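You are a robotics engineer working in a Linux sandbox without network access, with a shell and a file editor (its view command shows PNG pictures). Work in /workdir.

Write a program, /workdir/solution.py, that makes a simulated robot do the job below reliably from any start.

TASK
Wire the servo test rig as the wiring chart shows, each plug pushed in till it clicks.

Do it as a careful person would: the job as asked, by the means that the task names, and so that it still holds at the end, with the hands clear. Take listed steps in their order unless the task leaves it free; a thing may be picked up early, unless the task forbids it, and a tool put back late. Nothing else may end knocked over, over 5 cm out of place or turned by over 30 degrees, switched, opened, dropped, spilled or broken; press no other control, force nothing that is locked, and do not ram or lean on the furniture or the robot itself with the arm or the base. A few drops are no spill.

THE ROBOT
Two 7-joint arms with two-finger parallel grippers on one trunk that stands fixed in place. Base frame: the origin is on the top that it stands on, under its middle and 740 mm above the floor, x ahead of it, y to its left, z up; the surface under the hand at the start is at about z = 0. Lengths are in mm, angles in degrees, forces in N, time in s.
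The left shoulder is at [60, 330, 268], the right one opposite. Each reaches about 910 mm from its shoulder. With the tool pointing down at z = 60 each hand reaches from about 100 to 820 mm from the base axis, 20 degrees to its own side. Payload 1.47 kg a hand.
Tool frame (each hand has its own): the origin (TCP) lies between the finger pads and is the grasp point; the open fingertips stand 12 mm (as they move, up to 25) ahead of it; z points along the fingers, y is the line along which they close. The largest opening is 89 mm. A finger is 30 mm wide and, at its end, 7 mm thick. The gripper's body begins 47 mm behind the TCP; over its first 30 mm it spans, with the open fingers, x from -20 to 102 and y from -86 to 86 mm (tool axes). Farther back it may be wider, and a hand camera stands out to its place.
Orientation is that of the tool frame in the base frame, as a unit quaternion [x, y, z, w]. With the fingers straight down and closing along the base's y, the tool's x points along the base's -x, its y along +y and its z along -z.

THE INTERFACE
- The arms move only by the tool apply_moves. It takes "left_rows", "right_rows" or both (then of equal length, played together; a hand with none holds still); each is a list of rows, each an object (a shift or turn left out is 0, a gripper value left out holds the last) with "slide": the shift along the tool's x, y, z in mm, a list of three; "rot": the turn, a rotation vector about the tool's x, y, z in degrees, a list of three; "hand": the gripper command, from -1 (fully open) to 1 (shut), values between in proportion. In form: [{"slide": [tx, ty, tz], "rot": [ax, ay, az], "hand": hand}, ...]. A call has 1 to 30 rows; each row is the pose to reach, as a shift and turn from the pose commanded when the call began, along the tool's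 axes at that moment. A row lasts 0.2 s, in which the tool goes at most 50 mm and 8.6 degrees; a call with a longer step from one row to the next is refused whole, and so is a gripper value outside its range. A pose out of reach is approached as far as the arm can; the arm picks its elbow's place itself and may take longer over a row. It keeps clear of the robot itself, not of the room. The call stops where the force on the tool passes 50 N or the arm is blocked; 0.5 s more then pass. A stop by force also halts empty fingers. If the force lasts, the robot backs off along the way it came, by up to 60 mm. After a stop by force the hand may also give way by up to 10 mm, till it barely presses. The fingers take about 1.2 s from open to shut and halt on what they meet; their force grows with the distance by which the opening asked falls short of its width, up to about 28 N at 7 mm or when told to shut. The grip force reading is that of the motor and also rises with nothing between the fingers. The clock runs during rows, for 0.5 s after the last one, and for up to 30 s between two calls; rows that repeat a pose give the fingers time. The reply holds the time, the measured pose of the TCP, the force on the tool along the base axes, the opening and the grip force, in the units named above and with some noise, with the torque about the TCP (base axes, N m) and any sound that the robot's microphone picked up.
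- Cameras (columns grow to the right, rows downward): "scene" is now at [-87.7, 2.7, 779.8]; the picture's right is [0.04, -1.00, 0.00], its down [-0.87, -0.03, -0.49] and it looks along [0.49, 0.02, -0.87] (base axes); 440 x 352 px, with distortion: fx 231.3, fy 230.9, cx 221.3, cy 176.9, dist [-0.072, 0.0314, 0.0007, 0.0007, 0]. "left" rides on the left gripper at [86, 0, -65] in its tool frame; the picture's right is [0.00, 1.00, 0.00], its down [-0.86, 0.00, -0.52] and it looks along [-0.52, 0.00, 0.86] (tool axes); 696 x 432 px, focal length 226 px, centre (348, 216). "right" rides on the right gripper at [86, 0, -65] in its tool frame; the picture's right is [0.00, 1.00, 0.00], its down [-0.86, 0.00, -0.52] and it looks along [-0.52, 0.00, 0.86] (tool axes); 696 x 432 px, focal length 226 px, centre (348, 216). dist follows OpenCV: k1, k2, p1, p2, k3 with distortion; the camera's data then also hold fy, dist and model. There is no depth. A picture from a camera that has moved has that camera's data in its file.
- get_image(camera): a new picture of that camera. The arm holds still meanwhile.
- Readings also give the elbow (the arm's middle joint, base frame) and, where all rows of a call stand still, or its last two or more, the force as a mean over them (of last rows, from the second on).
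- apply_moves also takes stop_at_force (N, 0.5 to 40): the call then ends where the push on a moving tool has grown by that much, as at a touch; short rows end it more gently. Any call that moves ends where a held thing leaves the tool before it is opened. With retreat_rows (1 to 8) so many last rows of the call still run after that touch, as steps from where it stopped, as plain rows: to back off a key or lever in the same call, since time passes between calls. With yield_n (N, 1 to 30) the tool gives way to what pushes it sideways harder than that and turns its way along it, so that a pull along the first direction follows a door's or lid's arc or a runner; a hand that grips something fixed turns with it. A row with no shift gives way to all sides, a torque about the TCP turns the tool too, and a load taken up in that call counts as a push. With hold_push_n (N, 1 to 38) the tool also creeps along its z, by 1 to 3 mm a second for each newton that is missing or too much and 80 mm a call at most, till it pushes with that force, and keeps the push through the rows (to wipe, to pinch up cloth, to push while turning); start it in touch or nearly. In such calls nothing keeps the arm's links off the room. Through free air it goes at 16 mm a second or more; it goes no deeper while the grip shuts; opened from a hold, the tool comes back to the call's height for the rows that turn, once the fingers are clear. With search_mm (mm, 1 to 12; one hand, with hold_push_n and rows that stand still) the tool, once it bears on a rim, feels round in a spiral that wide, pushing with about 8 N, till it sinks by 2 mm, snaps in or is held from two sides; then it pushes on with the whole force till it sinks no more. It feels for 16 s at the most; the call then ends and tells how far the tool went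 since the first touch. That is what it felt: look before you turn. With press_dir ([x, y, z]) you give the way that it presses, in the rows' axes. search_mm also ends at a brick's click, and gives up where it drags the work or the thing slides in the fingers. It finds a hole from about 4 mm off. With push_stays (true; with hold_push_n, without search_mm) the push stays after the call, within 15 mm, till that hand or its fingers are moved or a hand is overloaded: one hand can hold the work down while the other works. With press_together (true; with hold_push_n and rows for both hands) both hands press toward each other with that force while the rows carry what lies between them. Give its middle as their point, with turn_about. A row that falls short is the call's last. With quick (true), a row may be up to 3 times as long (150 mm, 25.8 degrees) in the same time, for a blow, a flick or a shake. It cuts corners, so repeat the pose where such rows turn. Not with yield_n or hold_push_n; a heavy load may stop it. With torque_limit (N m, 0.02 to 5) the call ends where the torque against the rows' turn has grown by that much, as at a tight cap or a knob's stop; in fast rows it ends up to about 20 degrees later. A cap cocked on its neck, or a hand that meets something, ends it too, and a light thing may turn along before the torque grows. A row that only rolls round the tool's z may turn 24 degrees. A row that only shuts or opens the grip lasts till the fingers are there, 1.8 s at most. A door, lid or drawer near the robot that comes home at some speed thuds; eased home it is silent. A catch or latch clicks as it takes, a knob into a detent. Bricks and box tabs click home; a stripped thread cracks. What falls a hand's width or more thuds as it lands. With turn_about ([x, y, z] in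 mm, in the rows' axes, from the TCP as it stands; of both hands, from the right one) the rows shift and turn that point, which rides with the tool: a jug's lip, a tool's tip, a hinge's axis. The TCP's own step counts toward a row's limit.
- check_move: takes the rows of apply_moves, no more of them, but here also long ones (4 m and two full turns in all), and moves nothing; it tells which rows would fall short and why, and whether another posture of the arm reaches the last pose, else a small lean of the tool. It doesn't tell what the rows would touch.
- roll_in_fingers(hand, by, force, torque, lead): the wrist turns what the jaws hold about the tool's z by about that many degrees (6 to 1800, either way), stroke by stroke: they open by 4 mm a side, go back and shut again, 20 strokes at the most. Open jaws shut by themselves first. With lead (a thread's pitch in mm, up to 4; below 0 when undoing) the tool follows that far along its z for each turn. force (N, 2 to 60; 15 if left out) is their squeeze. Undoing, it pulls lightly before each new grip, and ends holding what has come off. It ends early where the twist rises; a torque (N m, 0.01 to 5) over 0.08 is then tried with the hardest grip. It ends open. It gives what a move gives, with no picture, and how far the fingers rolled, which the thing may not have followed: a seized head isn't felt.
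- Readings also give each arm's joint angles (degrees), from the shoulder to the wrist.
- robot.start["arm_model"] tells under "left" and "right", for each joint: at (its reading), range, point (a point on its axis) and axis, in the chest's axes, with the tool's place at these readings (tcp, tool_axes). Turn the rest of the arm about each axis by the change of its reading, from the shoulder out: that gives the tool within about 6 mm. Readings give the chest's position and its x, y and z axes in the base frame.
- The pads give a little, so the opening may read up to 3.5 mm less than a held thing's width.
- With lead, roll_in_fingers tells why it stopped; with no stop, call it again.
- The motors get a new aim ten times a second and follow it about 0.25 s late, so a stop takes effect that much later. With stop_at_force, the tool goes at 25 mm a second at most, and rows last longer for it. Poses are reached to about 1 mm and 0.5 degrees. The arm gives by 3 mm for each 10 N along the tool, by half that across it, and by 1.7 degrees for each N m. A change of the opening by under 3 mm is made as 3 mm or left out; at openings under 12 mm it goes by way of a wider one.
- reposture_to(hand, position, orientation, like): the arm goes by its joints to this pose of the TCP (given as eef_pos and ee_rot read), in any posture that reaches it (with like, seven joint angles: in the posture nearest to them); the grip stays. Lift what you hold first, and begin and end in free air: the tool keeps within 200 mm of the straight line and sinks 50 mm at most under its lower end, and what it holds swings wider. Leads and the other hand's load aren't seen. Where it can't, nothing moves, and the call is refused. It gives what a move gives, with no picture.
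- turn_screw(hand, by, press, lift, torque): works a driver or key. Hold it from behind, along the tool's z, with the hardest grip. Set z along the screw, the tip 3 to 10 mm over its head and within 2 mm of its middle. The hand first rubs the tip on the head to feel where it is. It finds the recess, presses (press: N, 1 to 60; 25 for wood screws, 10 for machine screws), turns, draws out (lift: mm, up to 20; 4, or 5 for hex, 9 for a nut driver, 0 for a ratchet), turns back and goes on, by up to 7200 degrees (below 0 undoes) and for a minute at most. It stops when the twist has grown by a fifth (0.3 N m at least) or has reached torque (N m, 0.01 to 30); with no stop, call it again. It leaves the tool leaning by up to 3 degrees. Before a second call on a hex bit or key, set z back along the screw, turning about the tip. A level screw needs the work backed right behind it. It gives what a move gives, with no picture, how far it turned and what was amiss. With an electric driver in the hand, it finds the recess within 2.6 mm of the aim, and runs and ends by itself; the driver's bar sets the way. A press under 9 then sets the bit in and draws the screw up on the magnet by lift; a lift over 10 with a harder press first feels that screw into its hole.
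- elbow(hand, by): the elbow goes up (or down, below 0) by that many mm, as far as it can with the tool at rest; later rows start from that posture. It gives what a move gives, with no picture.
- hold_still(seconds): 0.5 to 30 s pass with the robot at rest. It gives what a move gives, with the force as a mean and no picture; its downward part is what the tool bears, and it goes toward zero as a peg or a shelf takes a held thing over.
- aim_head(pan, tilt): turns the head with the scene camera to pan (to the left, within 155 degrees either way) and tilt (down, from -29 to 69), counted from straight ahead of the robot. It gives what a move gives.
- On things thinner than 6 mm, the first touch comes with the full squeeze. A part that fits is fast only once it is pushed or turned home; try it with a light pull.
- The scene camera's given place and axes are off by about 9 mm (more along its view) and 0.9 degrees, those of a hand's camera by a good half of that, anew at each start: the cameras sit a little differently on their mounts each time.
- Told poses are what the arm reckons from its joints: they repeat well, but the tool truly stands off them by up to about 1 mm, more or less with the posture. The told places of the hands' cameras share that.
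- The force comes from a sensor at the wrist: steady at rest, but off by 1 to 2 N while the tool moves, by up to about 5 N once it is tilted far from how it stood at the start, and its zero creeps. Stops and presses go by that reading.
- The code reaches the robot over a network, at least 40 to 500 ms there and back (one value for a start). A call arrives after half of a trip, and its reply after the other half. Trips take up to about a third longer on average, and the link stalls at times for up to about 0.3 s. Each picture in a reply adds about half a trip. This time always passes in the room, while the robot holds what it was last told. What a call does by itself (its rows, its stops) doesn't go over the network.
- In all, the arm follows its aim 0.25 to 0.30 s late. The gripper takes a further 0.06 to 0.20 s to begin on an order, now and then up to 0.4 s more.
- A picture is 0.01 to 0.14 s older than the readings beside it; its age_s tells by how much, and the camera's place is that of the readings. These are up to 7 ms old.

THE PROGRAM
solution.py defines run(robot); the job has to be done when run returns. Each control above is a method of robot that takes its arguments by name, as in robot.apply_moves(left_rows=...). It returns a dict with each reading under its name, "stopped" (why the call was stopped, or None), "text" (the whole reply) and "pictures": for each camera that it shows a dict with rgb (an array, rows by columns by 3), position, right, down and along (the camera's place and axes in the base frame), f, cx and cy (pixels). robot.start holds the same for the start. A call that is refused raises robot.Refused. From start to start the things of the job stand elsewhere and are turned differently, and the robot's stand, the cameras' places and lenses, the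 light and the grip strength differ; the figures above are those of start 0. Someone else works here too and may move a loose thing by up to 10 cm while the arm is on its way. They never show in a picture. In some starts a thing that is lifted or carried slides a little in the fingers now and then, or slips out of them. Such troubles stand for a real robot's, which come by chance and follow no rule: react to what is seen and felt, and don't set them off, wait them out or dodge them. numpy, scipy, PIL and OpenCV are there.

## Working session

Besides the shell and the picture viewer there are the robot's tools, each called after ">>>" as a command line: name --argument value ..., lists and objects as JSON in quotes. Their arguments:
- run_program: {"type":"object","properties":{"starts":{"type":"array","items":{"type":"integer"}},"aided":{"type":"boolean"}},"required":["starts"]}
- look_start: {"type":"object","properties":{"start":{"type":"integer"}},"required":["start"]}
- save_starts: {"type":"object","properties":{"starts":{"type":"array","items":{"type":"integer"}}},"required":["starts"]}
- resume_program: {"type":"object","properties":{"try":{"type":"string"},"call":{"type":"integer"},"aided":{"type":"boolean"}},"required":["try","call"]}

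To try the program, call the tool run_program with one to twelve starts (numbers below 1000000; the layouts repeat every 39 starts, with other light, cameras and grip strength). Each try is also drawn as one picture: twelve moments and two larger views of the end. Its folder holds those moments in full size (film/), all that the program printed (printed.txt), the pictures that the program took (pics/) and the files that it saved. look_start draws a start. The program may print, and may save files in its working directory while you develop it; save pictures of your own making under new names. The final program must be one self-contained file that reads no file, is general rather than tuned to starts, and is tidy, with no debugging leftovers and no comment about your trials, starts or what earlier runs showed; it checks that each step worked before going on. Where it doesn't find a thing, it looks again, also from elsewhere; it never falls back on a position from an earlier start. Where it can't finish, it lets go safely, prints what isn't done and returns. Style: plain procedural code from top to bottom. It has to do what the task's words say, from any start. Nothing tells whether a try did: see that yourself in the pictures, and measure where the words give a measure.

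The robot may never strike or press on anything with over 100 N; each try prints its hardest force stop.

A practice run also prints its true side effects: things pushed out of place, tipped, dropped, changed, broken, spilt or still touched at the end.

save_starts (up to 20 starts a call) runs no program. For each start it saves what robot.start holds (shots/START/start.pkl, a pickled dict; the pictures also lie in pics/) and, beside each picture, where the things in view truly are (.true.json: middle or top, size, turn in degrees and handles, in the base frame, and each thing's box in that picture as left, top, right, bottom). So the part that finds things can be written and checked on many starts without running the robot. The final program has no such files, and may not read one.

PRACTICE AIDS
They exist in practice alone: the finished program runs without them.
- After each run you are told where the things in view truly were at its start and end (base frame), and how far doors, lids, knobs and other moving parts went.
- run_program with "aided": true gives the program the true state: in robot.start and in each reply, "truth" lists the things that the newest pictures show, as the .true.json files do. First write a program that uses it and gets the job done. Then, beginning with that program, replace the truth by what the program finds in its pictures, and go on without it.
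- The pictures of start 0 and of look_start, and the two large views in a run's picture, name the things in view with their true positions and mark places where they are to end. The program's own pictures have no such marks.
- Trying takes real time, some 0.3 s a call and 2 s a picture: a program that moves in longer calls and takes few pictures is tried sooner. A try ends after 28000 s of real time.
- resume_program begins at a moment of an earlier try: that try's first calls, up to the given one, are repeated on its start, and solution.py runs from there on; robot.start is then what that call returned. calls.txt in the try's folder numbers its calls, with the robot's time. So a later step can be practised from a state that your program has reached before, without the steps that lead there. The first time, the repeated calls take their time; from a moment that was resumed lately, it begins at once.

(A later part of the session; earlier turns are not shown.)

```bash
cd /workdir && cat src/50_handle.py src/60_job.py; cat ex8.py; cat lg.sh
```

```text
# ---------------------------------------------------------------- handling the leads


def rig_clearance(place, yaw):
    """The gap between the rig and the gripper's body when the fingers are down on the table."""
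    corners = [place + ahead * toward(yaw) + side * half * toward(yaw + 90)
               for ahead, half in ((20, 62), (20, 30), (-20, 62), (-105, 45)) for side in (-1, 1)]
    back, left = from_rig(rigs["right"], corners)
    return np.maximum(back, abs(left) - RIG_HALF_LENGTH).min()


def lower(hand, place, yaw, height):
    """Bring the open fingers down to the table, unless they meet something on the way."""
    return (glide(hand, [[*place, 85, yaw]])
            and glide(hand, [[*place, height, yaw]], step=20, stop_at_force=6))


def rise(hand, height=HOVER_HEIGHT):
    glide(hand, [[*pose(hand)[0][:2], height, *tool_angles[hand]]])


def rest_shape(apex, heading):
    """Points and directions along a relaxed lead, 5 mm apart, from the nose of its left plug to that of the right."""
    directions = heading + 270 + np.clip(np.arange(-42, 43) * 7.2, -90, 90)
    points = np.cumsum(5 * toward(directions).T, axis=0)
    return points - points[42] + apex, directions


def free_spot(home, obstacles):
    """Apex and heading for a lead near its home, clear of the obstacles and easy to reach."""
    rig, spots = rigs["right"], []
    for left in home + np.arange(-75, 76, 15):
        for back in range(150, 260, 20):
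            for heading in (-25, -15, -5, 5):
                apex = by_rig(rig, back, left)
                points = rest_shape(apex, heading)[0]
                margins = [cdist(points, obstacles).min(), from_rig(rig, points)[1].min() - WORK_AREA[1] + 15,
                           WORK_AREA[0] - from_rig(rig, points)[1].max() - 15]
                margins += [rig_clearance(points[end], heading) + 15 for end in (0, -1)]
                margins += [np.linalg.norm(apex - shoulder(hand)) - 170 for hand in HANDS]
                spots.append((min(40, *margins) - abs(left - home) / 10 - abs(heading + 10) / 10 - abs(back - 200) / 50, apex, heading))
    return max(spots, key=lambda spot: spot[0])[1:]


def pinch(hand, colour, place, yaw):
    """Take the cable that runs through the place along yaw between the fingertips."""
    if not (travel(hand, place, HOVER_HEIGHT, yaw) and can_follow(hand, [[*place, 26, yaw]])):
        return False
    fingers(hand, 20)
    table = map_table([look(hand)])
    offsets = np.arange(-8, 8.1, 0.5)
    patch = place + offsets[:, None, None] * toward(yaw + 90) + np.arange(-6, 7, 2)[:, None] * toward(yaw)
    profile = np.convolve(read_map(table, table[colour], patch).mean(1), np.ones(5) / 5, "same")
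    if profile.max() < 0.4:
        return False
    place = place + offsets[profile.argmax()] * toward(yaw + 90)
    if lower(hand, place, yaw, 25.5) and 0.6 < fingers(hand, 0) < 4:
        return True
    fingers(hand, 20)
    rise(hand)
    return False


def move_lead(lead, home, obstacles, skip):
    """Lift a loose lead by the middle of its cable and lay it out again near its home."""
    apex, heading = free_spot(home, obstacles)
    points, directions = rest_shape(apex, heading)
    cable, options = lead["cable"], []
    for off in range(-14, 15, 2):
        index = len(cable) // 2 + off
        place, along = cable[index], yaw_of(cable[index + 2] - cable[index - 2])
        goal, turn = points[42 + off], wrap(directions[42 + off] - along)
        for hand in HANDS:
            for yaw in (along, wrap(along + 180)):
                room, turns = arm_room(hand, [(place, yaw), (goal, yaw + turn)])
                score = min(room, 15) + min(cdist([place], obstacles).min(), 26) + min(rig_clearance(place, yaw) - 5, 0) - abs(off) * 0.8
                options.append((score, hand, off, place, yaw + turns, goal, turn))
    score, hand, off, place, yaw, goal, turn = sorted(options, key=lambda option: -option[0])[skip]
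    say('move_lead', lead["colour"], score, hand, off, place, yaw, goal, turn, heading)
    if not pinch(hand, lead["colour"], place, yaw):
        return False
    hang = 190 + 5 * abs(off)
    lifted = place + 50 * toward(heading - turn)
    lifted[0] = max(lifted[0], 220)
    path = [[*(goal + ahead * toward(heading)), height, yaw + turn]
            for ahead, height in ((hang + 25, hang + 90), (hang + 15, hang + 42), (hang - 75, hang), (0, 29))]
    laid = glide(hand, [[*place, 60, yaw], [*lifted, hang + 90, yaw], path[0]], step=25)
    if laid and state[hand + "_gripper_width"] > 0.6:
        note(robot.hold_still(seconds=3))
        laid = glide(hand, path[1:], step=20)
    fingers(hand, 20)
    rise(hand, TRAVEL_HEIGHT)
    return laid


def grasp(hand, plug, yaw):
    """Take a plug from above by its sides, after a close look at it. Returns the grip's width, or 0."""
    if not travel(hand, plug["place"] - GRASP_BACK * toward(yaw), HOVER_HEIGHT, yaw):
        return 0
    fingers(hand, 28)
    close = [other for other in find_plugs(map_table([look(hand)]), plug["colour"])
             if np.linalg.norm(other["place"] - plug["place"]) < 12 and abs(wrap(other["heading"] - yaw)) < 25]
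    if not close:
        return 0
    yaw += wrap(close[0]["heading"] - yaw)
    if lower(hand, close[0]["place"] - GRASP_BACK * toward(yaw), yaw, GRASP_HEIGHT) and 12 < fingers(hand, 0) < 18.6:
        return state[hand + "_gripper_width"]
    fingers(hand, 28)
    rise(hand)
    return 0


def holds_plug(hand):
    return state[hand + "_gripper_width"] > 12


def before_socket(hand, name, gap, yaw, pitch, above=0):
    """The tool's pose that has the tip of the held plug so far in front of a socket."""
    left, colour = SOCKETS[name]
    tip = np.array([-(GRASP_BACK + PLUG_LENGTH / 2 + NOSE[colour]), 0, GRASP_HEIGHT - PLUG_HEIGHT / 2])
    return [*(np.r_[by_rig(rigs[hand], gap, left), SOCKET_HEIGHT + above] - orient(yaw, pitch) @ tip), yaw, pitch]


def carry(hand, name, yaw):
    """Lift the held plug and take it over the other leads to the front of a socket."""
    place, held_yaw = pose(hand)[0][:2], tool_angles[hand][0]
    front = np.array(before_socket(hand, name, 28, yaw, 0)[:2])
    inward = place + min(20, np.linalg.norm(front - place)) * toward(yaw_of(front - place))
    way = [[*place, 45, held_yaw], [*inward, CARRY_HEIGHT, held_yaw],
           [min(inward[0], front[0]), inward[1], CARRY_HEIGHT, held_yaw], [*front, CARRY_HEIGHT, yaw]]
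    return glide(hand, way, step=25) and holds_plug(hand)


def push_in(hand, name, yaw):
    """Push the held plug in and let go once it clicks. The push tips the hand forward, so it begins leaning back."""
    for pitch in (5, 11, 0):
        way = [before_socket(hand, name, gap, yaw, pitch, above) for gap, above in ((20, 6), (10, 0), (3, 0))]
        if not (glide(hand, way, step=15) and holds_plug(hand)):
            return False
        sounds = len(heard)
        note(robot.apply_moves(**{hand + "_rows": [{}] * 5}, hold_push_n=22, search_mm=4,
                               press_dir=(pose(hand)[1].T @ [*toward(yaw), 0]).tolist()))
        if any("snap" in sound for sound in heard[sounds:]):
            fingers(hand, 28)
            rise(hand, 130)
            return True
        glide(hand, [[*(pose(hand)[0] - [*(22 * toward(yaw)), 0]), *tool_angles[hand]]], step=8)
    return False


def put_down(hand, place):
    """Lay the held plug on the table and let go of it."""
    yaw = tool_angles[hand][0]
    if holds_plug(hand):
        rise(hand, CARRY_HEIGHT)
        glide(hand, [[*place, CARRY_HEIGHT, yaw]])
        glide(hand, [[*place, GRASP_HEIGHT + 3, yaw]], step=20, stop_at_force=4)
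    fingers(hand, 28)
    rise(hand)


# ---------------------------------------------------------------- the job


def in_the_way(leads, line):
    """Whether this line's lead touches that of an earlier line, or lies where that one is to go."""
    points = outline(leads[line])
    back, left = from_rig(rigs["right"], points)
    return any(cdist(points, outline(leads[earlier])).min() < 6 or left_of(leads[line]) > left_of(leads[earlier])
               or ((back < 180) & (left > SOCKETS[CHART[earlier][1]][0] - 25)).any() for earlier in leads if earlier < line)


def clear_ways(lines):
    """Lay aside every lead that would get in the way of an earlier one. Returns where the leads then lie."""
    leads, misses = find_loose_leads(lines), 0
    for _ in range(10):
        blocking = [line for line in lines if in_the_way(leads, line)]
        if not blocking:
            break
        line = blocking[-1]
        obstacles = np.vstack([outline(leads[other]) for other in lines if other != line])
        misses = 0 if move_lead(leads[line], HOMES[line], obstacles, misses) else misses + 1
        leads = find_loose_leads(lines)
    return leads


def find_again(lead, line):
    """The loose lead as it lies now."""
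    found = find_leads(next(table_maps(left_of(lead))), lead["colour"])[0]
    found = [other for other in found if abs(left_of(other) - left_of(lead)) < 50]
    return found[0] if found else find_loose_leads(range(line, len(CHART)))[line]


def find_half_plugged(name, left, alike):
    """The lead that hangs from this socket. Its loose plug is expected near left; alike more leads of its colour are loose."""
    rig, colour = rigs["right"], SOCKETS[name][1]
    for table in table_maps(left):
        start = np.r_[by_rig(rig, 55, SOCKETS[name][0]), SOCKET_HEIGHT - 2]
        eye = min(table["cameras"], key=lambda camera: np.linalg.norm(camera - start))
        end = {"socket": name, "heading": rig[2], "cable end": on_map(eye, start)}
        leads, singles = find_leads(table, colour, [end])
        say('tail', [(round(l["cost"]), np.round(l["plugs"][0]["place"]), "socket" in l["plugs"][1]) for l in leads], [np.round(p["place"]) for p in singles])
        for lead in leads:
            if lead["plugs"][1] is end:
                return lead
        singles = [plug for plug in singles if np.linalg.norm(plug["place"] - start[:2]) < CABLE_LENGTH + 40]
        if len(singles) == 1 and len(leads) == alike:
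            return {"colour": colour, "plugs": [singles[0], end], "cable": np.array([singles[0]["cable end"], end["cable end"]])}
    raise Unfinished(f"the loose end of the lead in {name} is not to be seen")


def plug_in(plug, heading, name):
    """Take a plug from the table and plug it in, turning it from heading to the socket's direction."""
    front = by_rig(rigs["right"], 50, SOCKETS[name][0])
    options = {hand: arm_room(hand, [(plug["place"], heading), (front, 0)]) for hand in HANDS}
    hand = max(HANDS, key=lambda hand: min(options[hand][0], 30) - np.linalg.norm(front - shoulder(hand)) / 100)
    turns = options[hand][1]
    say('plug_in', name, np.round(plug["place"]), round(heading), options, hand, 'clear', rig_clearance(plug["place"] - GRASP_BACK * toward(heading), heading))
    if not grasp(hand, plug, heading + turns):
        return
    if carry(hand, name, rigs[hand][2] + turns) and push_in(hand, name, rigs[hand][2] + turns):
        seated.add(name)
    else:
        put_down(hand, by_rig(rigs[hand], 100, SOCKETS[name][0]))


def wire(line, lead):
    """Plug both ends of a line's lead in, first the one that pulls the other after it."""
    names = CHART[line]
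    alike = sum(SOCKETS[later[0]][1] == lead["colour"] for later in CHART[line + 1:])
    for _ in range(4):
        lead = find_again(lead, line)
        first = 0 if left_of(lead) < (SOCKETS[names[0]][0] + SOCKETS[names[1]][0]) / 2 else 1
        plug_in(lead["plugs"][first], lead["plugs"][first]["heading"], names[first])
        if names[first] in seated:
            break
    else:
        raise Unfinished(f"no plug goes into {names[first]}")
    fixed = SOCKETS[names[first]][0]
    left = np.clip(from_rig(rigs["right"], lead["plugs"][1 - first]["place"])[1], fixed - 240, fixed + 240)
    for _ in range(4):
        plug = find_half_plugged(names[first], (2 * left + fixed) / 3, alike)["plugs"][0]
        left, middle = from_rig(rigs["right"], plug["place"])[1], (-45, 45)[first]
        plug_in(plug, middle + wrap(plug["heading"] - middle), names[1 - first])
        if names[1 - first] in seated:
            return
    raise Unfinished(f"no plug goes into {names[1 - first]}")


def run(given):
    global robot
    robot = given
    note(robot.start)
    try:
        for hand in HANDS:
            calibrate(hand)
        leads = clear_ways(range(len(CHART)))
        for line in range(len(CHART)):
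            wire(line, leads[line])
    except Unfinished as reason:
        print("Stopped:", reason)
    for hand in HANDS:
        park(hand)
    missing = [name for name in SOCKETS if name not in seated]
    print("Not plugged: " + ", ".join(missing) if missing else "All ten plugs have clicked home.")
def shoulder(hand): return np.array([60.,SIDE[hand]*330])
def tell(tag,n=1):
  for k in range(n):
    r=robot.get_image(camera='scene'); T=r['truth']; p=pose('right')[0]
    say(tag,np.round(p),[(q['name'][0],np.round(q['centre']-p*[1,1,0]).astype(int).tolist(),q['tilt'],q['yaw']+90,q['foot_top_z']) for q in T if 'plug' in q['name'] and np.linalg.norm(q['centre'][:2]-p[:2])<300 and q['centre'][1]<-100])
def run(r):
    global robot
    robot=r; note(r.start); h='right'
    place=pose(h)[0][:2]; yaw=tool_angles[h][0]; u=toward(5)
    hang=250
    sweep(h,[[*(place+a*u),z,yaw] for a,z in ((0,60),(22,120),(90,192),(135,220),(140,hang+90))]); tell('lifted',2)
    goal=np.array([240,-610]); u=toward(-5)
    path=[[*(goal+a*u),z,-95] for a,z in ((hang+25,hang+90),(hang+15,hang+42),(hang-75,hang),(0,29))]
    sweep(h,path[:1]); tell('moved',3)
    robot.get_image(camera='left')
    sweep(h,path[1:]); tell('laid')
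    fingers(h,20); rise(h,190); tell('end')
    travel(h,np.array([260,-600]),190,-60); fingers(h,89); look(h)
#!/bin/bash
# brief log
grep -v -E '^[0-9]+ (reposture<hop|glide<hop|glide<calibrate|look<calibrate|glide<rise|fingers<view)' /workdir/runs/$1/log.txt | sed -e 's/<table_maps//; s/<wire//; s/<clear_ways//; s/np.float64//g' | cut -c1-${2:-230}
```

```bash
cd /workdir && ls runs runs/019_start31 runs/019_start31/film; ./lg.sh 019_start31 200 | head -150; cat tmp/v2.py tmp/v6.py; ls shots | head -50
```

```text
runs:
002_start1
004_start0
005_start0
005_start12
005_start14
005_start20
005_start3
005_start31
006_start0
007_start2
008_start2
009_start2
010_start15
010_start22
010_start31
011_start2
012_start2
013_start2
014_start2
015_start2
016_start2
017_start2
018_start2
019_start0
019_start15
019_start2
019_start31
020_start0
021_start15

runs/019_start31:
calls.txt
film
film.png
log.pkl
log.txt
pics
printed.txt
solution.py

runs/019_start31/film:
00_0s.png
01_35s.png
02_73s.png
03_115s.png
04_163s.png
05_232s.png
06_324s.png
07_453s.png
08_637s.png
09_748s.png
10_874s.png
11_996s.png
72 look<view<find_loose_leads PIC 20 right
76 look<view<find_loose_leads PIC 21 right
79 look<view<find_loose_leads PIC 22 right
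85 look<view<find_loose_leads PIC 23 left
89 look<view<find_loose_leads PIC 24 left
move_lead yellow 41.0 right 0 [ 234.55342082 -135.69556545] -93.99999999999999 [ 252.62190758 -600.06221549] -1.0 -5
95 can_follow<pinch<move_lead check every row is in reach
96 fingers<pinch<move_lead r 235.0 -136.6 109.6 yaw -94 F 0.1 0.2 -0.2 w 20.0 0.0 j 47 1 -38 t 123.4  
98 look<pinch<move_lead PIC 25 right
99 glide<lower<pinch<move_lead r 234.2 -135.5 85.0 yaw -93 F -0.2 0.1 -0.2 w 20.0 0.0 j 47 1 -38 t 125.9  
100 glide<lower<pinch<move_lead r 235.2 -135.6 25.5 yaw -94 F -0.1 0.3 0.1 w 20.0 0.1 j 47 1 -38 t 129.1  
101 fingers<pinch<move_lead r 235.1 -135.7 25.3 yaw -94 F -0.2 0.1 0.1 w 3.7 27.7 j 47 1 -39 t 130.6  
102 glide<move_lead r 353.7 -322.0 279.7 yaw -94 F -0.2 -0.2 -0.9 w 3.7 27.8 j 34 -24 -68 t 135.2  
103 glide<move_lead r 466.2 -618.9 281.2 yaw -95 F -0.1 0.5 -0.9 w 3.2 28.1 j 33 -74 -129 t 138.6  
105 glide<move_lead r 251.8 -600.3 29.5 yaw -94 F -0.3 0.1 -0.6 w 3.2 27.6 j 32 -93 -117 t 146.6  
106 fingers<move_lead r 251.8 -600.2 29.5 yaw -94 F -0.1 0.0 -0.6 w 20.5 0.0 j 32 -93 -117 t 147.8  
112 look<view<find_loose_leads PIC 26 right
116 look<view<find_loose_leads PIC 27 right
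119 look<view<find_loose_leads PIC 28 right
125 look<view<find_loose_leads PIC 29 left
129 look<view<find_loose_leads PIC 30 left
move_lead yellow 41.0 right 0 [159.67280382 137.78434581] -98.24701241705304 [ 232.58595723 -480.06821275] 13.247012417053043 5
139 look<view<find_loose_leads PIC 31 right
143 look<view<find_loose_leads PIC 32 right
146 look<view<find_loose_leads PIC 33 right
152 look<view<find_loose_leads PIC 34 left
156 look<view<find_loose_leads PIC 35 left
move_lead yellow 41.0 right 0 [159.56520943 138.14989503] -276.99044434125176 [ 232.58595723 -480.06821275] 11.99044434125176 5
163 can_follow<pinch<move_lead check every row is in reach
164 fingers<pinch<move_lead r 158.8 137.8 110.2 yaw 83 F -0.2 0.1 -0.5 w 20.0 0.0 j 76 2 175 t 241.4  
166 look<pinch<move_lead PIC 36 right
167 glide<lower<pinch<move_lead r 161.1 137.6 84.4 yaw 83 F -0.5 0.0 -0.3 w 20.0 0.0 j 76 2 175 t 243.9  
168 glide<lower<pinch<move_lead r 160.7 138.8 26.0 yaw 83 F -0.5 -0.2 -0.5 w 20.0 0.0 j 76 2 176 t 247.1  
169 fingers<pinch<move_lead r 160.7 138.6 25.8 yaw 83 F -0.3 -0.5 -0.5 w 3.2 27.7 j 76 2 176 t 248.9  
170 glide<move_lead r 289.7 -50.7 279.8 yaw 86 F -0.6 -0.2 -1.4 w 3.2 27.8 j 64 -11 148 t 253.6  
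171 glide<move_lead r 448.3 -460.7 280.2 yaw 95 F -0.4 -0.4 -0.5 w 2.8 27.7 j 54 -60 90 t 258.0  
173 glide<move_lead r 232.5 -478.9 29.6 yaw 94 F -0.8 0.0 -0.7 w 2.1 27.8 j 15 -76 89 t 266.1  
174 fingers<move_lead r 232.5 -478.8 29.5 yaw 94 F -0.7 -0.1 -0.8 w 20.0 0.1 j 15 -76 89 t 267.3  
180 look<view<find_loose_leads PIC 37 right
184 look<view<find_loose_leads PIC 38 right
187 look<view<find_loose_leads PIC 39 right
193 look<view<find_loose_leads PIC 40 left
197 look<view<find_loose_leads PIC 41 left
200 look<view<find_again PIC 42 left
plug_in battery OUT [386. 256.] 8 {'left': ((48.89567613070743), 0), 'right': ((-4.297907768679276), 0)} left clear 32.60893288860417
203 fingers<grasp<plug_in l 381.4 256.0 110.0 yaw 7 F -0.1 0.0 0.1 w 28.1 0.0 j 31 -19 -153 t 314.0  
205 look<grasp<plug_in PIC 43 left
206 glide<lower<grasp<plug_in l 381.7 254.5 85.2 yaw 10 F 0.1 -0.1 0.2 w 28.1 0.1 j 32 -19 -151 t 317.6  
207 glide<lower<grasp<plug_in l 381.1 255.5 27.0 yaw 10 F 0.0 0.1 -0.1 w 28.1 0.0 j 33 -20 -156 t 320.7  
208 fingers<grasp<plug_in l 381.6 255.4 27.0 yaw 9 F 0.1 0.0 0.0 w 16.8 27.8 j 33 -20 -157 t 322.1  
209 glide<carry<plug_in l 385.3 278.6 85.2 yaw 0 F -0.1 -0.1 -0.1 w 16.8 28.1 j 31 -23 -165 t 324.2  
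210 glide<push_in<plug_in l 408.7 278.4 53.5 yaw 0 pitch 5.0 F -0.2 -0.1 -0.1 w 16.8 28.0 j 31 -23 -166 t 325.8  
211 push_in<plug_in l 418.4 278.3 54.5 yaw 0 pitch 2.6 F -2.1 -0.2 0.5 w 16.8 27.9 j 32 -24 -171 t 328.9  ['[5.4, 0.2, 1.4]', 'sank']
212 glide<push_in<plug_in l 396.8 278.3 54.8 yaw 0 pitch 2.8 F 0.1 -0.1 -0.1 w 16.8 28.3 j 31 -23 -168 t 330.4  
213 glide<push_in<plug_in l 407.3 279.0 49.8 yaw 0 pitch 10.6 F -0.1 0.0 0.0 w 16.8 27.5 j 28 -21 -160 t 332.0  
214 push_in<plug_in l 416.3 278.0 52.8 yaw 0 pitch 6.1 F -0.4 -0.1 -0.4 w 16.8 27.7 j 29 -21 -165 t 347.8  ['[3.4, -0.1, 2.6]', 'sank']
215 glide<push_in<plug_in l 393.7 277.7 52.8 yaw 0 pitch 6.1 F 0.1 0.1 -0.1 w 16.8 27.8 j 28 -20 -162 t 349.2  
216 glide<push_in<plug_in l 410.5 279.4 56.0 yaw 0 F -0.3 0.0 -0.2 w 16.8 27.5 j 30 -22 -170 t 350.6  
217 push_in<plug_in l 424.9 278.3 57.7 yaw 0 pitch -4.5 F -1.6 0.6 0.4 w 16.8 28.1 j 30 -22 -176 t 354.8  ['[9.0, 0.2, 1.8]', 'heard: snap', 'sank']
218 fingers<push_in<plug_in l 425.0 278.3 57.7 yaw 0 pitch -4.5 F -0.3 0.3 0.0 w 28.1 0.1 j 30 -22 -176 t 356.1  
224 look<view<find_half_plugged PIC 44 left
tail [(5, array([399., 178.]), True)] [array([380., -35.])]
plug_in stop IN [399. 178.] -7 {'left': ((57.133671274058074), 0), 'right': ((19.82967852829711), 0)} left clear 20.76918648479811
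227 fingers<grasp<plug_in l 394.5 179.5 110.1 yaw -7 F -0.2 0.1 0.1 w 28.3 0.0 j 26 -2 -163 t 370.1  
229 look<grasp<plug_in PIC 45 left
230 glide<lower<grasp<plug_in l 394.5 178.8 84.7 yaw -7 F 0.0 0.1 0.1 w 28.3 0.0 j 26 -2 -163 t 373.6  
231 glide<lower<grasp<plug_in l 394.3 178.2 27.3 yaw -6 F -0.1 -0.1 0.4 w 28.3 0.0 j 26 -2 -163 t 376.8  
232 fingers<grasp<plug_in l 394.2 178.3 27.3 yaw -6 F -0.2 0.1 0.3 w 17.2 28.0 j 26 -2 -163 t 378.2  
233 glide<carry<plug_in l 385.4 194.4 85.0 yaw 0 F -0.1 -0.1 -0.1 w 17.2 28.3 j 24 -2 -157 t 380.1  
234 glide<push_in<plug_in l 409.6 195.4 53.2 yaw 0 pitch 4.9 F -0.1 -0.1 0.1 w 17.2 28.2 j 23 -1 -153 t 381.7  
235 push_in<plug_in l 424.2 194.2 56.4 yaw 0 F -1.2 -0.1 0.9 w 16.8 27.9 j 22 -1 -161 t 386.0  ['[10.3, 0.1, 2.7]', 'heard: snap', 'sank']
236 fingers<push_in<plug_in l 424.2 194.2 56.3 yaw 0 F -0.3 0.1 0.0 w 28.1 0.0 j 22 -1 -161 t 387.3  
245 look<view<find_again PIC 46 right
plug_in stop OUT [360.  41.] 16 {'left': ((68.96951386742316), 0), 'right': ((33.14797147999244), 0)} left clear 50.29097844015512
254 look<grasp<plug_in PIC 47 left
255 glide<lower<grasp<plug_in l 355.8 39.8 85.0 yaw 15 F 0.0 0.1 0.2 w 28.1 0.1 j 42 2 -120 t 415.7  
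256 glide<lower<grasp<plug_in l 354.3 40.5 27.0 yaw 14 F 0.0 0.2 0.4 w 28.1 0.0 j 42 3 -120 t 418.9  
257 fingers<grasp<plug_in l 354.2 40.4 26.9 yaw 14 F 0.0 0.2 0.3 w 17.2 27.8 j 42 2 -119 t 420.3  
258 glide<carry<plug_in l 385.8 146.9 84.6 yaw 0 F 0.0 0.0 -0.3 w 17.2 28.5 j 33 -4 -150 t 422.7  
259 glide<push_in<plug_in l 408.8 146.8 53.5 yaw 0 pitch 5.2 F 0.0 -0.1 0.0 w 17.2 27.7 j 32 -4 -148 t 424.3  
260 push_in<plug_in l 423.0 146.6 56.1 yaw 0 pitch -0.8 F -1.2 -0.1 0.5 w 16.8 27.6 j 30 -3 -156 t 428.8  ['[9.3, 0.0, 3.0]', 'heard: snap', 'sank']
261 fingers<push_in<plug_in l 423.0 146.6 56.1 yaw 0 pitch -0.8 F 0.0 0.2 0.2 w 28.1 0.1 j 30 -3 -156 t 430.2  
267 look<view<find_half_plugged PIC 48 left
tail [(17, array([384., -26.]), True)] []
plug_in controller POWER [384. -26.] -35 {'left': ((52.64841776906101), 0), 'right': ((52.53521070873842), 0)} left clear 9.994024183142905
270 fingers<grasp<plug_in l 380.2 -23.0 110.0 yaw -35 F 0.1 0.1 0.3 w 28.1 0.1 j 41 7 -166 t 443.7  
272 look<grasp<plug_in PIC 49 left
273 glide<lower<grasp<plug_in l 381.0 -23.7 85.1 yaw -36 F 0.0 0.1 0.1 w 28.1 0.0 j 41 7 -167 t 446.4  
274 glide<lower<grasp<plug_in l 381.7 -23.0 27.5 yaw -36 F 0.1 0.2 0.2 w 28.1 0.0 j 40 7 -166 t 449.6  
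275 fingers<grasp<plug_in l 381.6 -22.9 27.3 yaw -36 F 0.0 0.3 0.3 w 17.2 28.1 j 40 7 -166 t 450.8  
276 glide<carry<plug_in l 385.8 74.1 85.3 yaw 0 F 0.2 0.0 -0.1 w 16.8 27.8 j 35 3 -142 t 453.4  
277 glide<push_in<plug_in l 408.9 74.1 52.8 yaw 0 pitch 5.0 F 0.0 -0.1 -0.1 w 16.8 27.6 j 35 2 -136 t 455.1  
278 push_in<plug_in l 424.8 73.3 56.3 yaw 0 F -1.2 -0.1 0.4 w 16.8 27.6 j 31 4 -144 t 459.9  ['[9.5, 0.2, 2.5]', 'heard: snap', 'sank']
279 fingers<push_in<plug_in l 424.8 73.3 56.3 yaw 0 F -0.1 0.1 0.1 w 28.1 0.0 j 31 4 -144 t 461.1  
288 look<view<find_again PIC 50 right
plug_in controller CAMERA [ 309. -196.] -3 {'left': ((32.68194174284266), 0), 'right': ((65.04025698668052), 0)} left clear 114.75052366662955
296 look<grasp<plug_in PIC 51 left
297 glide<lower<grasp<plug_in l 304.5 -193.7 84.4 yaw -3 F 0.2 0.2 0.3 w 28.1 0.1 j 63 2 -118 t 488.7  
298 glide<lower<grasp<plug_in l 304.9 -195.2 27.8 yaw -4 F 0.0 0.1 0.2 w 28.1 0.0 j 62 3 -118 t 491.8  
299 fingers<grasp<plug_in l 304.9 -195.2 27.8 yaw -4 F 0.1 0.1 0.3 w 17.2 27.8 j 62 3 -118 t 493.0  
300 glide<carry<plug_in l 386.3 24.1 85.1 yaw 0 F 0.1 0.0 0.0 w 16.8 27.7 j 44 0 -137 t 496.4  
301 glide<push_in<plug_in l 410.5 23.6 52.8 yaw 0 pitch 4.7 F -0.1 -0.1 0.0 w 16.8 28.2 j 48 -6 -134 t 498.0  
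302 push_in<plug_in l 416.7 23.9 53.2 yaw -1 pitch 1.7 F -11.0 1.5 -2.0 w 16.8 27.7 j 43 -2 -141 t 515.5  ['[1.0, 0.6, 1.3]']
303 glide<push_in<plug_in l 401.1 22.9 56.7 yaw -1 pitch 2.9 F 0.2 -0.1 0.0 w 16.8 28.0 j 44 -2 -138 t 516.9  
304 glide<push_in<plug_in l 408.6 24.3 49.8 yaw 0 pitch 10.9 F 0.1 0.0 -0.1 w 16.8 27.8 j 49 -6 -124 t 518.5  
305 push_in<plug_in l 415.1 23.5 51.1 yaw -1 pitch 5.5 F -1.7 0.2 0.1 w 16.8 28.0 j 43 -1 -133 t 531.3  ['[1.3, 0.0, 2.5]', 'sank']
306 glide<push_in<plug_in l 392.9 23.4 51.1 yaw -1 pitch 5.6 F 0.3 -0.1 0.1 w 16.8 27.8 j 44 -1 -130 t 532.7  
307 glide<push_in<plug_in l 412.4 24.6 55.9 yaw 0 F 0.0 0.0 -0.1 w 16.8 27.9 j 40 1 -139 t 534.1  
308 push_in<plug_in l 425.0 23.2 58.0 yaw 0 pitch -7.9 F -1.2 0.3 0.6 w 16.8 28.1 j 34 4 -146 t 545.0  ['[7.8, -0.3, 3.6]', 'sank']
309 glide<push_in<plug_in l 403.0 23.1 58.4 yaw 0 pitch -8.0 F 0.0 0.0 0.2 w 17.2 27.5 j 35 5 -145 t 546.5  
311 glide<put_down<plug_in l 341.7 24.0 85.5 yaw 0 F 0.0 0.2 0.1 w 17.2 28.2 j 39 8 -133 t 548.7  
312 glide<put_down<plug_in l 342.3 23.9 32.4 yaw 0 F 0.2 0.4 1.3 w 17.2 27.4 j 40 7 -130 t 551.9  ['stopped in row 4 (left hand): the force on the tool changed by as much as was asked']
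313 fingers<put_down<plug_in l 342.3 24.0 32.3 yaw 0 F 0.2 0.1 0.2 w 28.1 0.2 j 40 7 -130 t 553.1  
322 look<view<find_again PIC 52 right
327 look<view<find_loose_leads PIC 53 right
331 look<view<find_loose_leads PIC 54 right
334 look<view<find_loose_leads PIC 55 right
341 look<view<find_loose_leads PIC 56 left
345 look<view<find_loose_leads PIC 57 left
plug_in controller CAMERA [349.  25.] 9 {'left': ((75.82655146622585), 0), 'right': ((65.04025698668052), 0)} left clear 68.68692023666526
349 fingers<grasp<plug_in l 344.9 25.3 109.9 yaw 9 F 0.1 0.1 0.3 w 28.3 0.1 j 47 0 -124 t 605.3  
351 look<grasp<plug_in PIC 58 left
352 glide<lower<grasp<plug_in l 344.4 23.6 84.8 yaw 8 F 0.0 -0.1 0.5 w 28.3 0.1 j 47 0 -124 t 608.2  
353 glide<lower<grasp<plug_in l 344.3 23.6 27.1 yaw 8 F 0.1 -0.1 0.6 w 28.3 0.0 j 46 1 -124 t 611.4  
354 fingers<grasp<plug_in l 344.3 23.6 27.0 yaw 8 F 0.1 -0.1 0.7 w 17.2 27.8 j 46 1 -124 t 612.6  
355 glide<carry<plug_in l 387.3 24.3 85.7 yaw 0 F 0.0 0.0 0.2 w 17.2 27.8 j 42 1 -137 t 614.6  
356 glide<push_in<plug_in l 409.9 23.6 53.0 yaw 0 pitch 5.0 F 0.0 0.1 0.2 w 17.2 28.3 j 42 0 -132 t 616.2  
357 push_in<plug_in l 424.0 23.3 56.1 yaw 0 F -1.2 0.3 0.5 w 17.2 28.3 j 39 2 -139 t 621.6  ['[8.3, 0.0, 2.3]', 'heard: snap', 'sank']
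358 fingers<push_in<plug_in l 424.0 23.3 56.0 yaw 0 F -0.1 0.2 0.4 w 28.1 0.1 j 39 2 -139 t 622.8  
367 look<view<find_half_plugged PIC 59 right
tail [(15, array([ 309., -179.]), True)] []
plug_in camera USB [ 309. -179.] -68 {'left': ((35.93665691600147), 0), 'right': ((74.5558812680878), 0)} right clear 70.31377335230883
370 fingers<grasp<plug_in r 306.6 -175.1 110.1 yaw -67 F 0.0 0.0 -0.5 w 27.6 0.1 j 33 -1 -79 t 640.9  
372 look<grasp<plug_in PIC 60 right
373 glide<lower<grasp<plug_in r 308.6 -173.9 84.9 yaw -68 F -0.5 0.1 -0.6 w 27.6 0.0 j 33 -1 -78 t 643.7  
374 glide<lower<grasp<plug_in r 308.8 -173.8 27.4 yaw -68 F -0.6 0.0 -0.3 w 27.6 0.1 j 33 -1 -79 t 646.8  
375 fingers<grasp<plug_in r 308.7 -173.8 27.4 yaw -69 F -0.7 0.0 -0.1 w 17.2 28.1 j 33 -1 -78 t 648.1  
376 glide<carry<plug_in r 387.0 -100.4 84.7 yaw 0 F -0.4 -0.3 -1.0 w 17.2 27.5 j 39 -4 -145 t 651.7  
377 glide<push_in<plug_in r 409.3 -101.2 53.6 yaw 0 pitch 4.9 F -0.7 0.1 -0.5 w 17.2 28.2 j 39 -5 -141 t 653.4  
378 push_in<plug_in r 423.8 -101.1 56.3 yaw 0 F -2.0 -0.1 -0.6 w 17.2 27.8 j 35 -3 -149 t 658.6  ['[8.6, -0.3, 2.6]', 'heard: snap', 'sank']
379 fingers<push_in<plug_in r 423.8 -101.1 56.3 yaw 0 F -0.6 0.0 -0.7 w 28.1 0.1 j 35 -3 -149 t 659.9  
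387 look<view<find_again PIC 61 right
plug_in controller BUS [ 379. -410.] 6 {'left': ((-41.90263983991315), 0), 'right': ((19.8926055167991), 0)} right clear 55.05635530749763
390 fingers<grasp<plug_in r 374.0 -410.2 110.5 yaw 5 F -0.3 0.1 -0.4 w 28.3 0.0 j 48 -64 -168 t 678.4  
392 look<grasp<plug_in PIC 62 right
393 glide<lower<grasp<plug_in r 373.6 -411.7 84.9 yaw 4 F -0.5 -0.2 -0.3 w 28.3 0.0 j 52 -70 -167 t 682.1  
394 glide<lower<grasp<plug_in r 373.8 -410.8 27.2 yaw 3 F -0.6 0.2 -0.6 w 28.3 0.3 j 70 -93 -161 t 685.2  
395 fingers<grasp<plug_in r 373.8 -410.8 27.2 yaw 3 F -0.6 0.1 -0.6 w 17.2 28.3 j 70 -93 -161 t 686.7  
396 glide<carry<plug_in r 381.5 -27.2 86.7 yaw 0 F -0.8 -0.1 -0.7 w 16.8 28.1 j 103 -60 -152 t 691.3  
397 glide<push_in<plug_in r 406.3 -26.8 53.4 yaw 0 pitch 4.7 F -0.5 0.0 -1.1 w 16.8 27.9 j 95 -52 -157 t 692.9  
exec(open('/workdir/off.py').read())
L=getlog(sys.argv[1]); print(rigs)
ims=[]
for a in sys.argv[2:]:
    i,j=map(int,(a+'-'+a).split('-')[:2])
    t=map_table([pic(l) for l in L[i:j+1]])
    leads=[];singles=[]
    for c in HOLE:
        x,y=find_leads(t,c); leads+=x; singles+=y
    print(a,[(l['colour'],round(l['cost'])) for l in leads],[(p['colour'],p['place'],round(p['heading']),round(float(p['quality']),2)) for p in singles])
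    im=draw(t,leads,singles)[60:]
    if im.shape[1]>1300: im=im[:,150:-150]
    ims.append(im)
tools.save('tmp/v2.png',tools.grid(ims,1 if max(i.shape[1] for i in ims)>700 else 2))
exec(open('/workdir/off.py').read())
ims=[]
for a in sys.argv[1:]:
    r,i=a.split(':'); L=getlog(r); l=L[int(i)]; im=np.ascontiguousarray(l['pic']['rgb'][::-1,::-1] if l['cam']!='scene' else l['pic']['rgb']); cv2.putText(im,a,(5,425),0,0.6,(0,0,255),2); ims.append(im)
tools.save('tmp/v6.png',tools.grid(ims,2))
0
1
10
11
12
13
14
15
16
17
18
19
2
20
21
22
23
24
25
26
27
28
29
3
30
31
32
33
34
35
36
37
38
4
5
6
7
8
9
```

View /workdir/start0/pics/000_scene.png

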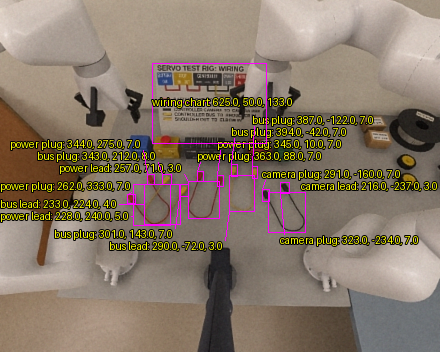

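```bash
cd /workdir && ./lg.sh 019_start31 200 | tail -n +151 | grep -E 'push_in<plug_in [lr]|plug_in [a-z]+ [A-Z]|tail|##' | grep -v 'glide<'; cat off.py; cat regress.py; cat tmp/v4.py; cat tools.py
```

```text
398 push_in<plug_in r 424.3 -27.3 56.5 yaw 0 F -1.9 -1.1 -0.2 w 16.8 28.1 j 86 -47 -161 t 699.0  ['[11.5, -0.4, 2.7]', 'heard: snap', 'sank']
399 fingers<push_in<plug_in r 424.4 -27.2 56.5 yaw 0 F -0.8 -0.3 -0.7 w 28.1 0.0 j 86 -47 -161 t 700.0  
tail [(25, array([ 294., -233.]), True)] []
plug_in shoulder IN [ 294. -233.] -70 {'left': ((23.409358252055085), 0), 'right': ((65.97386389398778), 0)} right clear 84.7916143331357
416 push_in<plug_in r 424.4 -168.4 56.0 yaw 0 pitch -1.0 F -2.4 -0.2 -0.3 w 17.2 28.3 j 32 -8 -159 t 734.5  ['[11.4, -0.4, 3.0]', 'heard: snap', 'sank']
417 fingers<push_in<plug_in r 424.5 -168.4 55.9 yaw 0 pitch -1.0 F -0.9 -0.5 -0.8 w 28.1 0.0 j 32 -8 -159 t 735.7  
plug_in shoulder OUT [ 407. -553.] -4 {'left': ((-89.66786678760737), 0), 'right': ((11.217256507487065), 0)} right clear 174.78046252607658
460 push_in<plug_in r 417.8 -211.4 54.0 yaw -1 F -2.7 -1.8 -1.9 w 16.8 28.0 j 112 -97 -129 t 813.3  ['[5.2, 0.6, 2.2]', 'sank']
463 push_in<plug_in r 415.4 -211.9 46.2 yaw 0 pitch 3.9 F -5.8 -0.6 0.1 w 16.8 27.8 j 112 -98 -127 t 829.4  ['[4.5, 0.2, -1.9]', 'sank']
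466 push_in<plug_in r 422.7 -212.2 52.4 yaw 0 pitch -9.5 F -1.3 -0.6 1.0 w 16.8 28.1 j 121 -104 -135 t 844.2  ['[9.0, -0.6, -2.4]', 'sank']
plug_in shoulder OUT [ 347. -211.] 11 {'left': ((14.705976455761553), 0), 'right': ((51.42945747996862), 0)} right clear 68.06835914189023
514 push_in<plug_in r 421.3 -211.5 55.9 yaw -1 pitch -4.4 F -1.4 -0.1 0.0 w 16.8 27.3 j 41 -23 -165 t 926.3  ['[8.7, 0.5, 4.7]', 'sank']
517 push_in<plug_in r 412.2 -212.6 48.2 yaw 0 pitch 8.3 F -2.2 -0.4 -0.6 w 16.8 27.7 j 38 -20 -153 t 945.2  ['[1.2, -0.1, 0.7]', 'sank']
520 push_in<plug_in r 425.8 -212.3 56.4 yaw 0 pitch -6.1 F -2.7 -0.3 0.9 w 16.8 27.7 j 37 -20 -168 t 955.8  ['[10.4, -0.1, 2.8]', 'heard: snap', 'sank']
521 fingers<push_in<plug_in r 425.8 -212.1 56.5 yaw 0 pitch -6.1 F -1.7 0.5 0.3 w 28.1 0.1 j 37 -20 -168 t 956.8  
tail [(6, array([ 303., -411.]), True)] []
plug_in elbow IN [ 303. -411.] -64 {'left': ((-33.3439751074283), 0), 'right': ((47.703422696815394), 0)} right clear 82.86636353557503
539 push_in<plug_in r 424.3 -285.1 56.0 yaw 0 pitch -1.3 F -2.5 0.1 0.6 w 16.8 28.3 j 9 -2 -174 t 987.7  ['[12.4, 0.1, 2.9]', 'heard: snap', 'sank']
540 fingers<push_in<plug_in r 424.3 -285.1 56.0 yaw 0 pitch -1.3 F -0.7 0.3 -0.2 w 28.1 0.0 j 9 -2 -174 t 989.0  
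## All ten plugs have clicked home.
import sys,time,glob,pickle; sys.path.insert(0,'/workdir')
import tools
for f in sorted(glob.glob('/workdir/src/*.py')): exec(compile(open(f).read(),f,'exec'))
np.set_printoptions(suppress=True,linewidth=200,precision=1)
class _R: start=tools.load(0)
robot=_R
def getlog(run):
    L=pickle.load(open(f'/workdir/runs/{run}/log.pkl','rb'))
    for l in L:
        if l['pic']['rgb'].ndim<3: l['pic']['rgb']=cv2.imdecode(l['pic']['rgb'],1)
    rigs.update(L[-1]['rigs'])
    return L
def pic(l):
    p=l['pic']; h=l['cam']
    if h=='scene': return p
    u,_,v=np.linalg.svd(np.stack([p['right'],p['down'],p['along']],1))
    return mounted(dict(p,tool=u@v@CAMERA_AXES.T,tcp=np.array(l['state'][h+'_eef_pos']),opening=l['state'][h+'_gripper_width']),l['mount'])
def show(a): return np.ascontiguousarray(a[::-1,::-1])
def rgbmap(t): return np.clip(t['image']*150*np.where(t['seen'],1,0.5)[...,None],0,255).astype(np.uint8)
def shmap(t): return np.clip(np.stack([t['red']+t['yellow'],t['yellow']+0.5*t['black'],t['black']],2)*255,0,255).astype(np.uint8)
def draw(t,leads=(),singles=(),extra=()):
    im=rgbmap(t); c=t['corner']
    P=lambda p:tuple(np.round((np.asarray(p)[:2]-c)[::-1]).astype(int).tolist())
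    for l in leads:
        cv2.polylines(im,[np.array([P(p) for p in l['cable']])],False,(0,255,255),1)
    for p,col in [(p,(0,255,0)) for l in leads for p in l['plugs']]+[(p,(255,0,255)) for p in singles]:
        if 'place' in p: cv2.line(im,P(p['place']),P(p['place']+25*toward(p['heading'])),col,1); cv2.circle(im,P(p['place']),2,col,-1)
    for p in extra: cv2.circle(im,P(p),5,(0,0,255),1)
    return show(im)
KN={'red':'p','yellow':'b','black':'c'}
def err(p,T):
    t=min([t for t in T if 'plug' in t['name'] and t['name'][0]==KN[p['colour']]],key=lambda t:np.linalg.norm(np.array(t['centre'][:2])-p['place']))
    h=t['yaw']+90; d=p['place']-t['centre'][:2]
    return np.array([d@toward(h),d@toward(h+90),wrap(p['heading']-h)])
exec(open('/workdir/off.py').read())
import collections
E=collections.defaultdict(list)
for run in sys.argv[1:]:
    L=getlog(run)
    for i,l in enumerate(L):
        if l['cam']=='scene' or 'calibrate' in l['tag'] or not l['rigs'].get('right') is not None or l['truth'] is None: continue
        p=pic(l); t=map_table([p]); T=[q for q in l['truth'] if 'plug' in q['name']]
        kind='close' if p['tcp'][2]<150 else 'far'
        found=[q for c in HOLE for q in find_plugs(t,c)]
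        for q in found:
            try: e=err(q,T)
            except ValueError: e=np.array([99,99,0])
            if np.hypot(*e[:2])>7 or abs(e[2])>12: print(run,i,kind,'FALSE',q['colour'],q['place'],round(q['heading']),round(float(q['quality']),2),e)
            elif kind=='far' or np.linalg.norm(q['place']-p['tcp'][:2])<20: E[kind,q['colour']].append([*e,q['quality']])
        for q in T:
            if q['centre'][2]>20: continue
            g=np.array(q['centre'][:2])+np.mgrid[-28:29:4,-28:29:4].reshape(2,-1).T
            if read_map(t,t['seen'].astype(np.float32),g).min()<1: continue
            if not any(np.linalg.norm(f['place']-q['centre'][:2])<7 for f in found): print(run,i,kind,'MISSED',q['name'],q['centre'],q['foot_top_z'])
np.set_printoptions(precision=2)
for k in sorted(E):
    a=np.array(E[k]); print(k,len(a),'mean',a.mean(0),'sd',a.std(0),'min',a.min(0),'max',a.max(0))
exec(open('/workdir/off.py').read())
L=getlog(sys.argv[1]); ims=[]
for a in sys.argv[3:]:
    l=L[int(a)]; p=pic(l)
    for q in l['truth']:
        if 'plug' in q['name'] and q['name'][0] in sys.argv[2] and np.linalg.norm(np.array(q['centre'][:2])-p['tcp'][:2])<210:
            c=project(p,q['centre']); 
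            im=cv2.getRectSubPix(p['rgb'],(70,70),tuple(map(float,c))); im=cv2.resize(im,None,fx=4,fy=4,interpolation=cv2.INTER_CUBIC)
            cv2.putText(im,'%s %s'%(a,np.round(q['centre']).astype(int)),(2,14),0,0.5,(255,255,255)); cv2.putText(im,'%s %s %s'%(q['yaw']+90,q['tilt'],q['foot_top_z']),(2,30),0,0.5,(255,255,255)); ims.append(im)
tools.save('tmp/v4.png',tools.grid(ims,5))
import pickle, numpy as np, cv2, json
from PIL import Image
def load(s): return pickle.load(open(f'/workdir/shots/{s}/start.pkl','rb'))
def truth(s):
    return json.load(open(f'/workdir/shots/{s}/pics/000_scene.true.json'))['things']
def save(name, im): Image.fromarray(im).save(name)
def grid(ims, n):
    h=max(i.shape[0] for i in ims); w=max(i.shape[1] for i in ims)
    r=(len(ims)+n-1)//n
    G=np.zeros((r*h,n*w,3),np.uint8)
    for k,i in enumerate(ims):
        G[(k//n)*h:(k//n)*h+i.shape[0],(k%n)*w:(k%n)*w+i.shape[1]]=i
    return G
def proj(p, P):
    P=np.asarray(P,float); d=P-np.asarray(p['position'])
    x=d@np.asarray(p['right']); y=d@np.asarray(p['down']); z=d@np.asarray(p['along'])
    x=x/z; y=y/z
    if 'dist' in p and p['dist'] is not None:
        k1,k2,p1,p2,k3=p['dist']; r2=x*x+y*y; s=1+k1*r2+k2*r2*r2+k3*r2**3
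        x,y=x*s+2*p1*x*y+p2*(r2+2*x*x), y*s+p1*(r2+2*y*y)+2*p2*x*y
    return np.stack([x*p['f']+p['cx'], y*p.get('fy',p['f'])+p['cy']],-1)
def rect(p,o,u,v,nu,nv):
    a,b=np.meshgrid(np.arange(nu),np.arange(nv))
    P=np.asarray(o)+a[...,None]*np.asarray(u)+b[...,None]*np.asarray(v)
    q=proj(p,P).astype(np.float32)
    return cv2.remap(p['rgb'],q[...,0],q[...,1],cv2.INTER_CUBIC)
```

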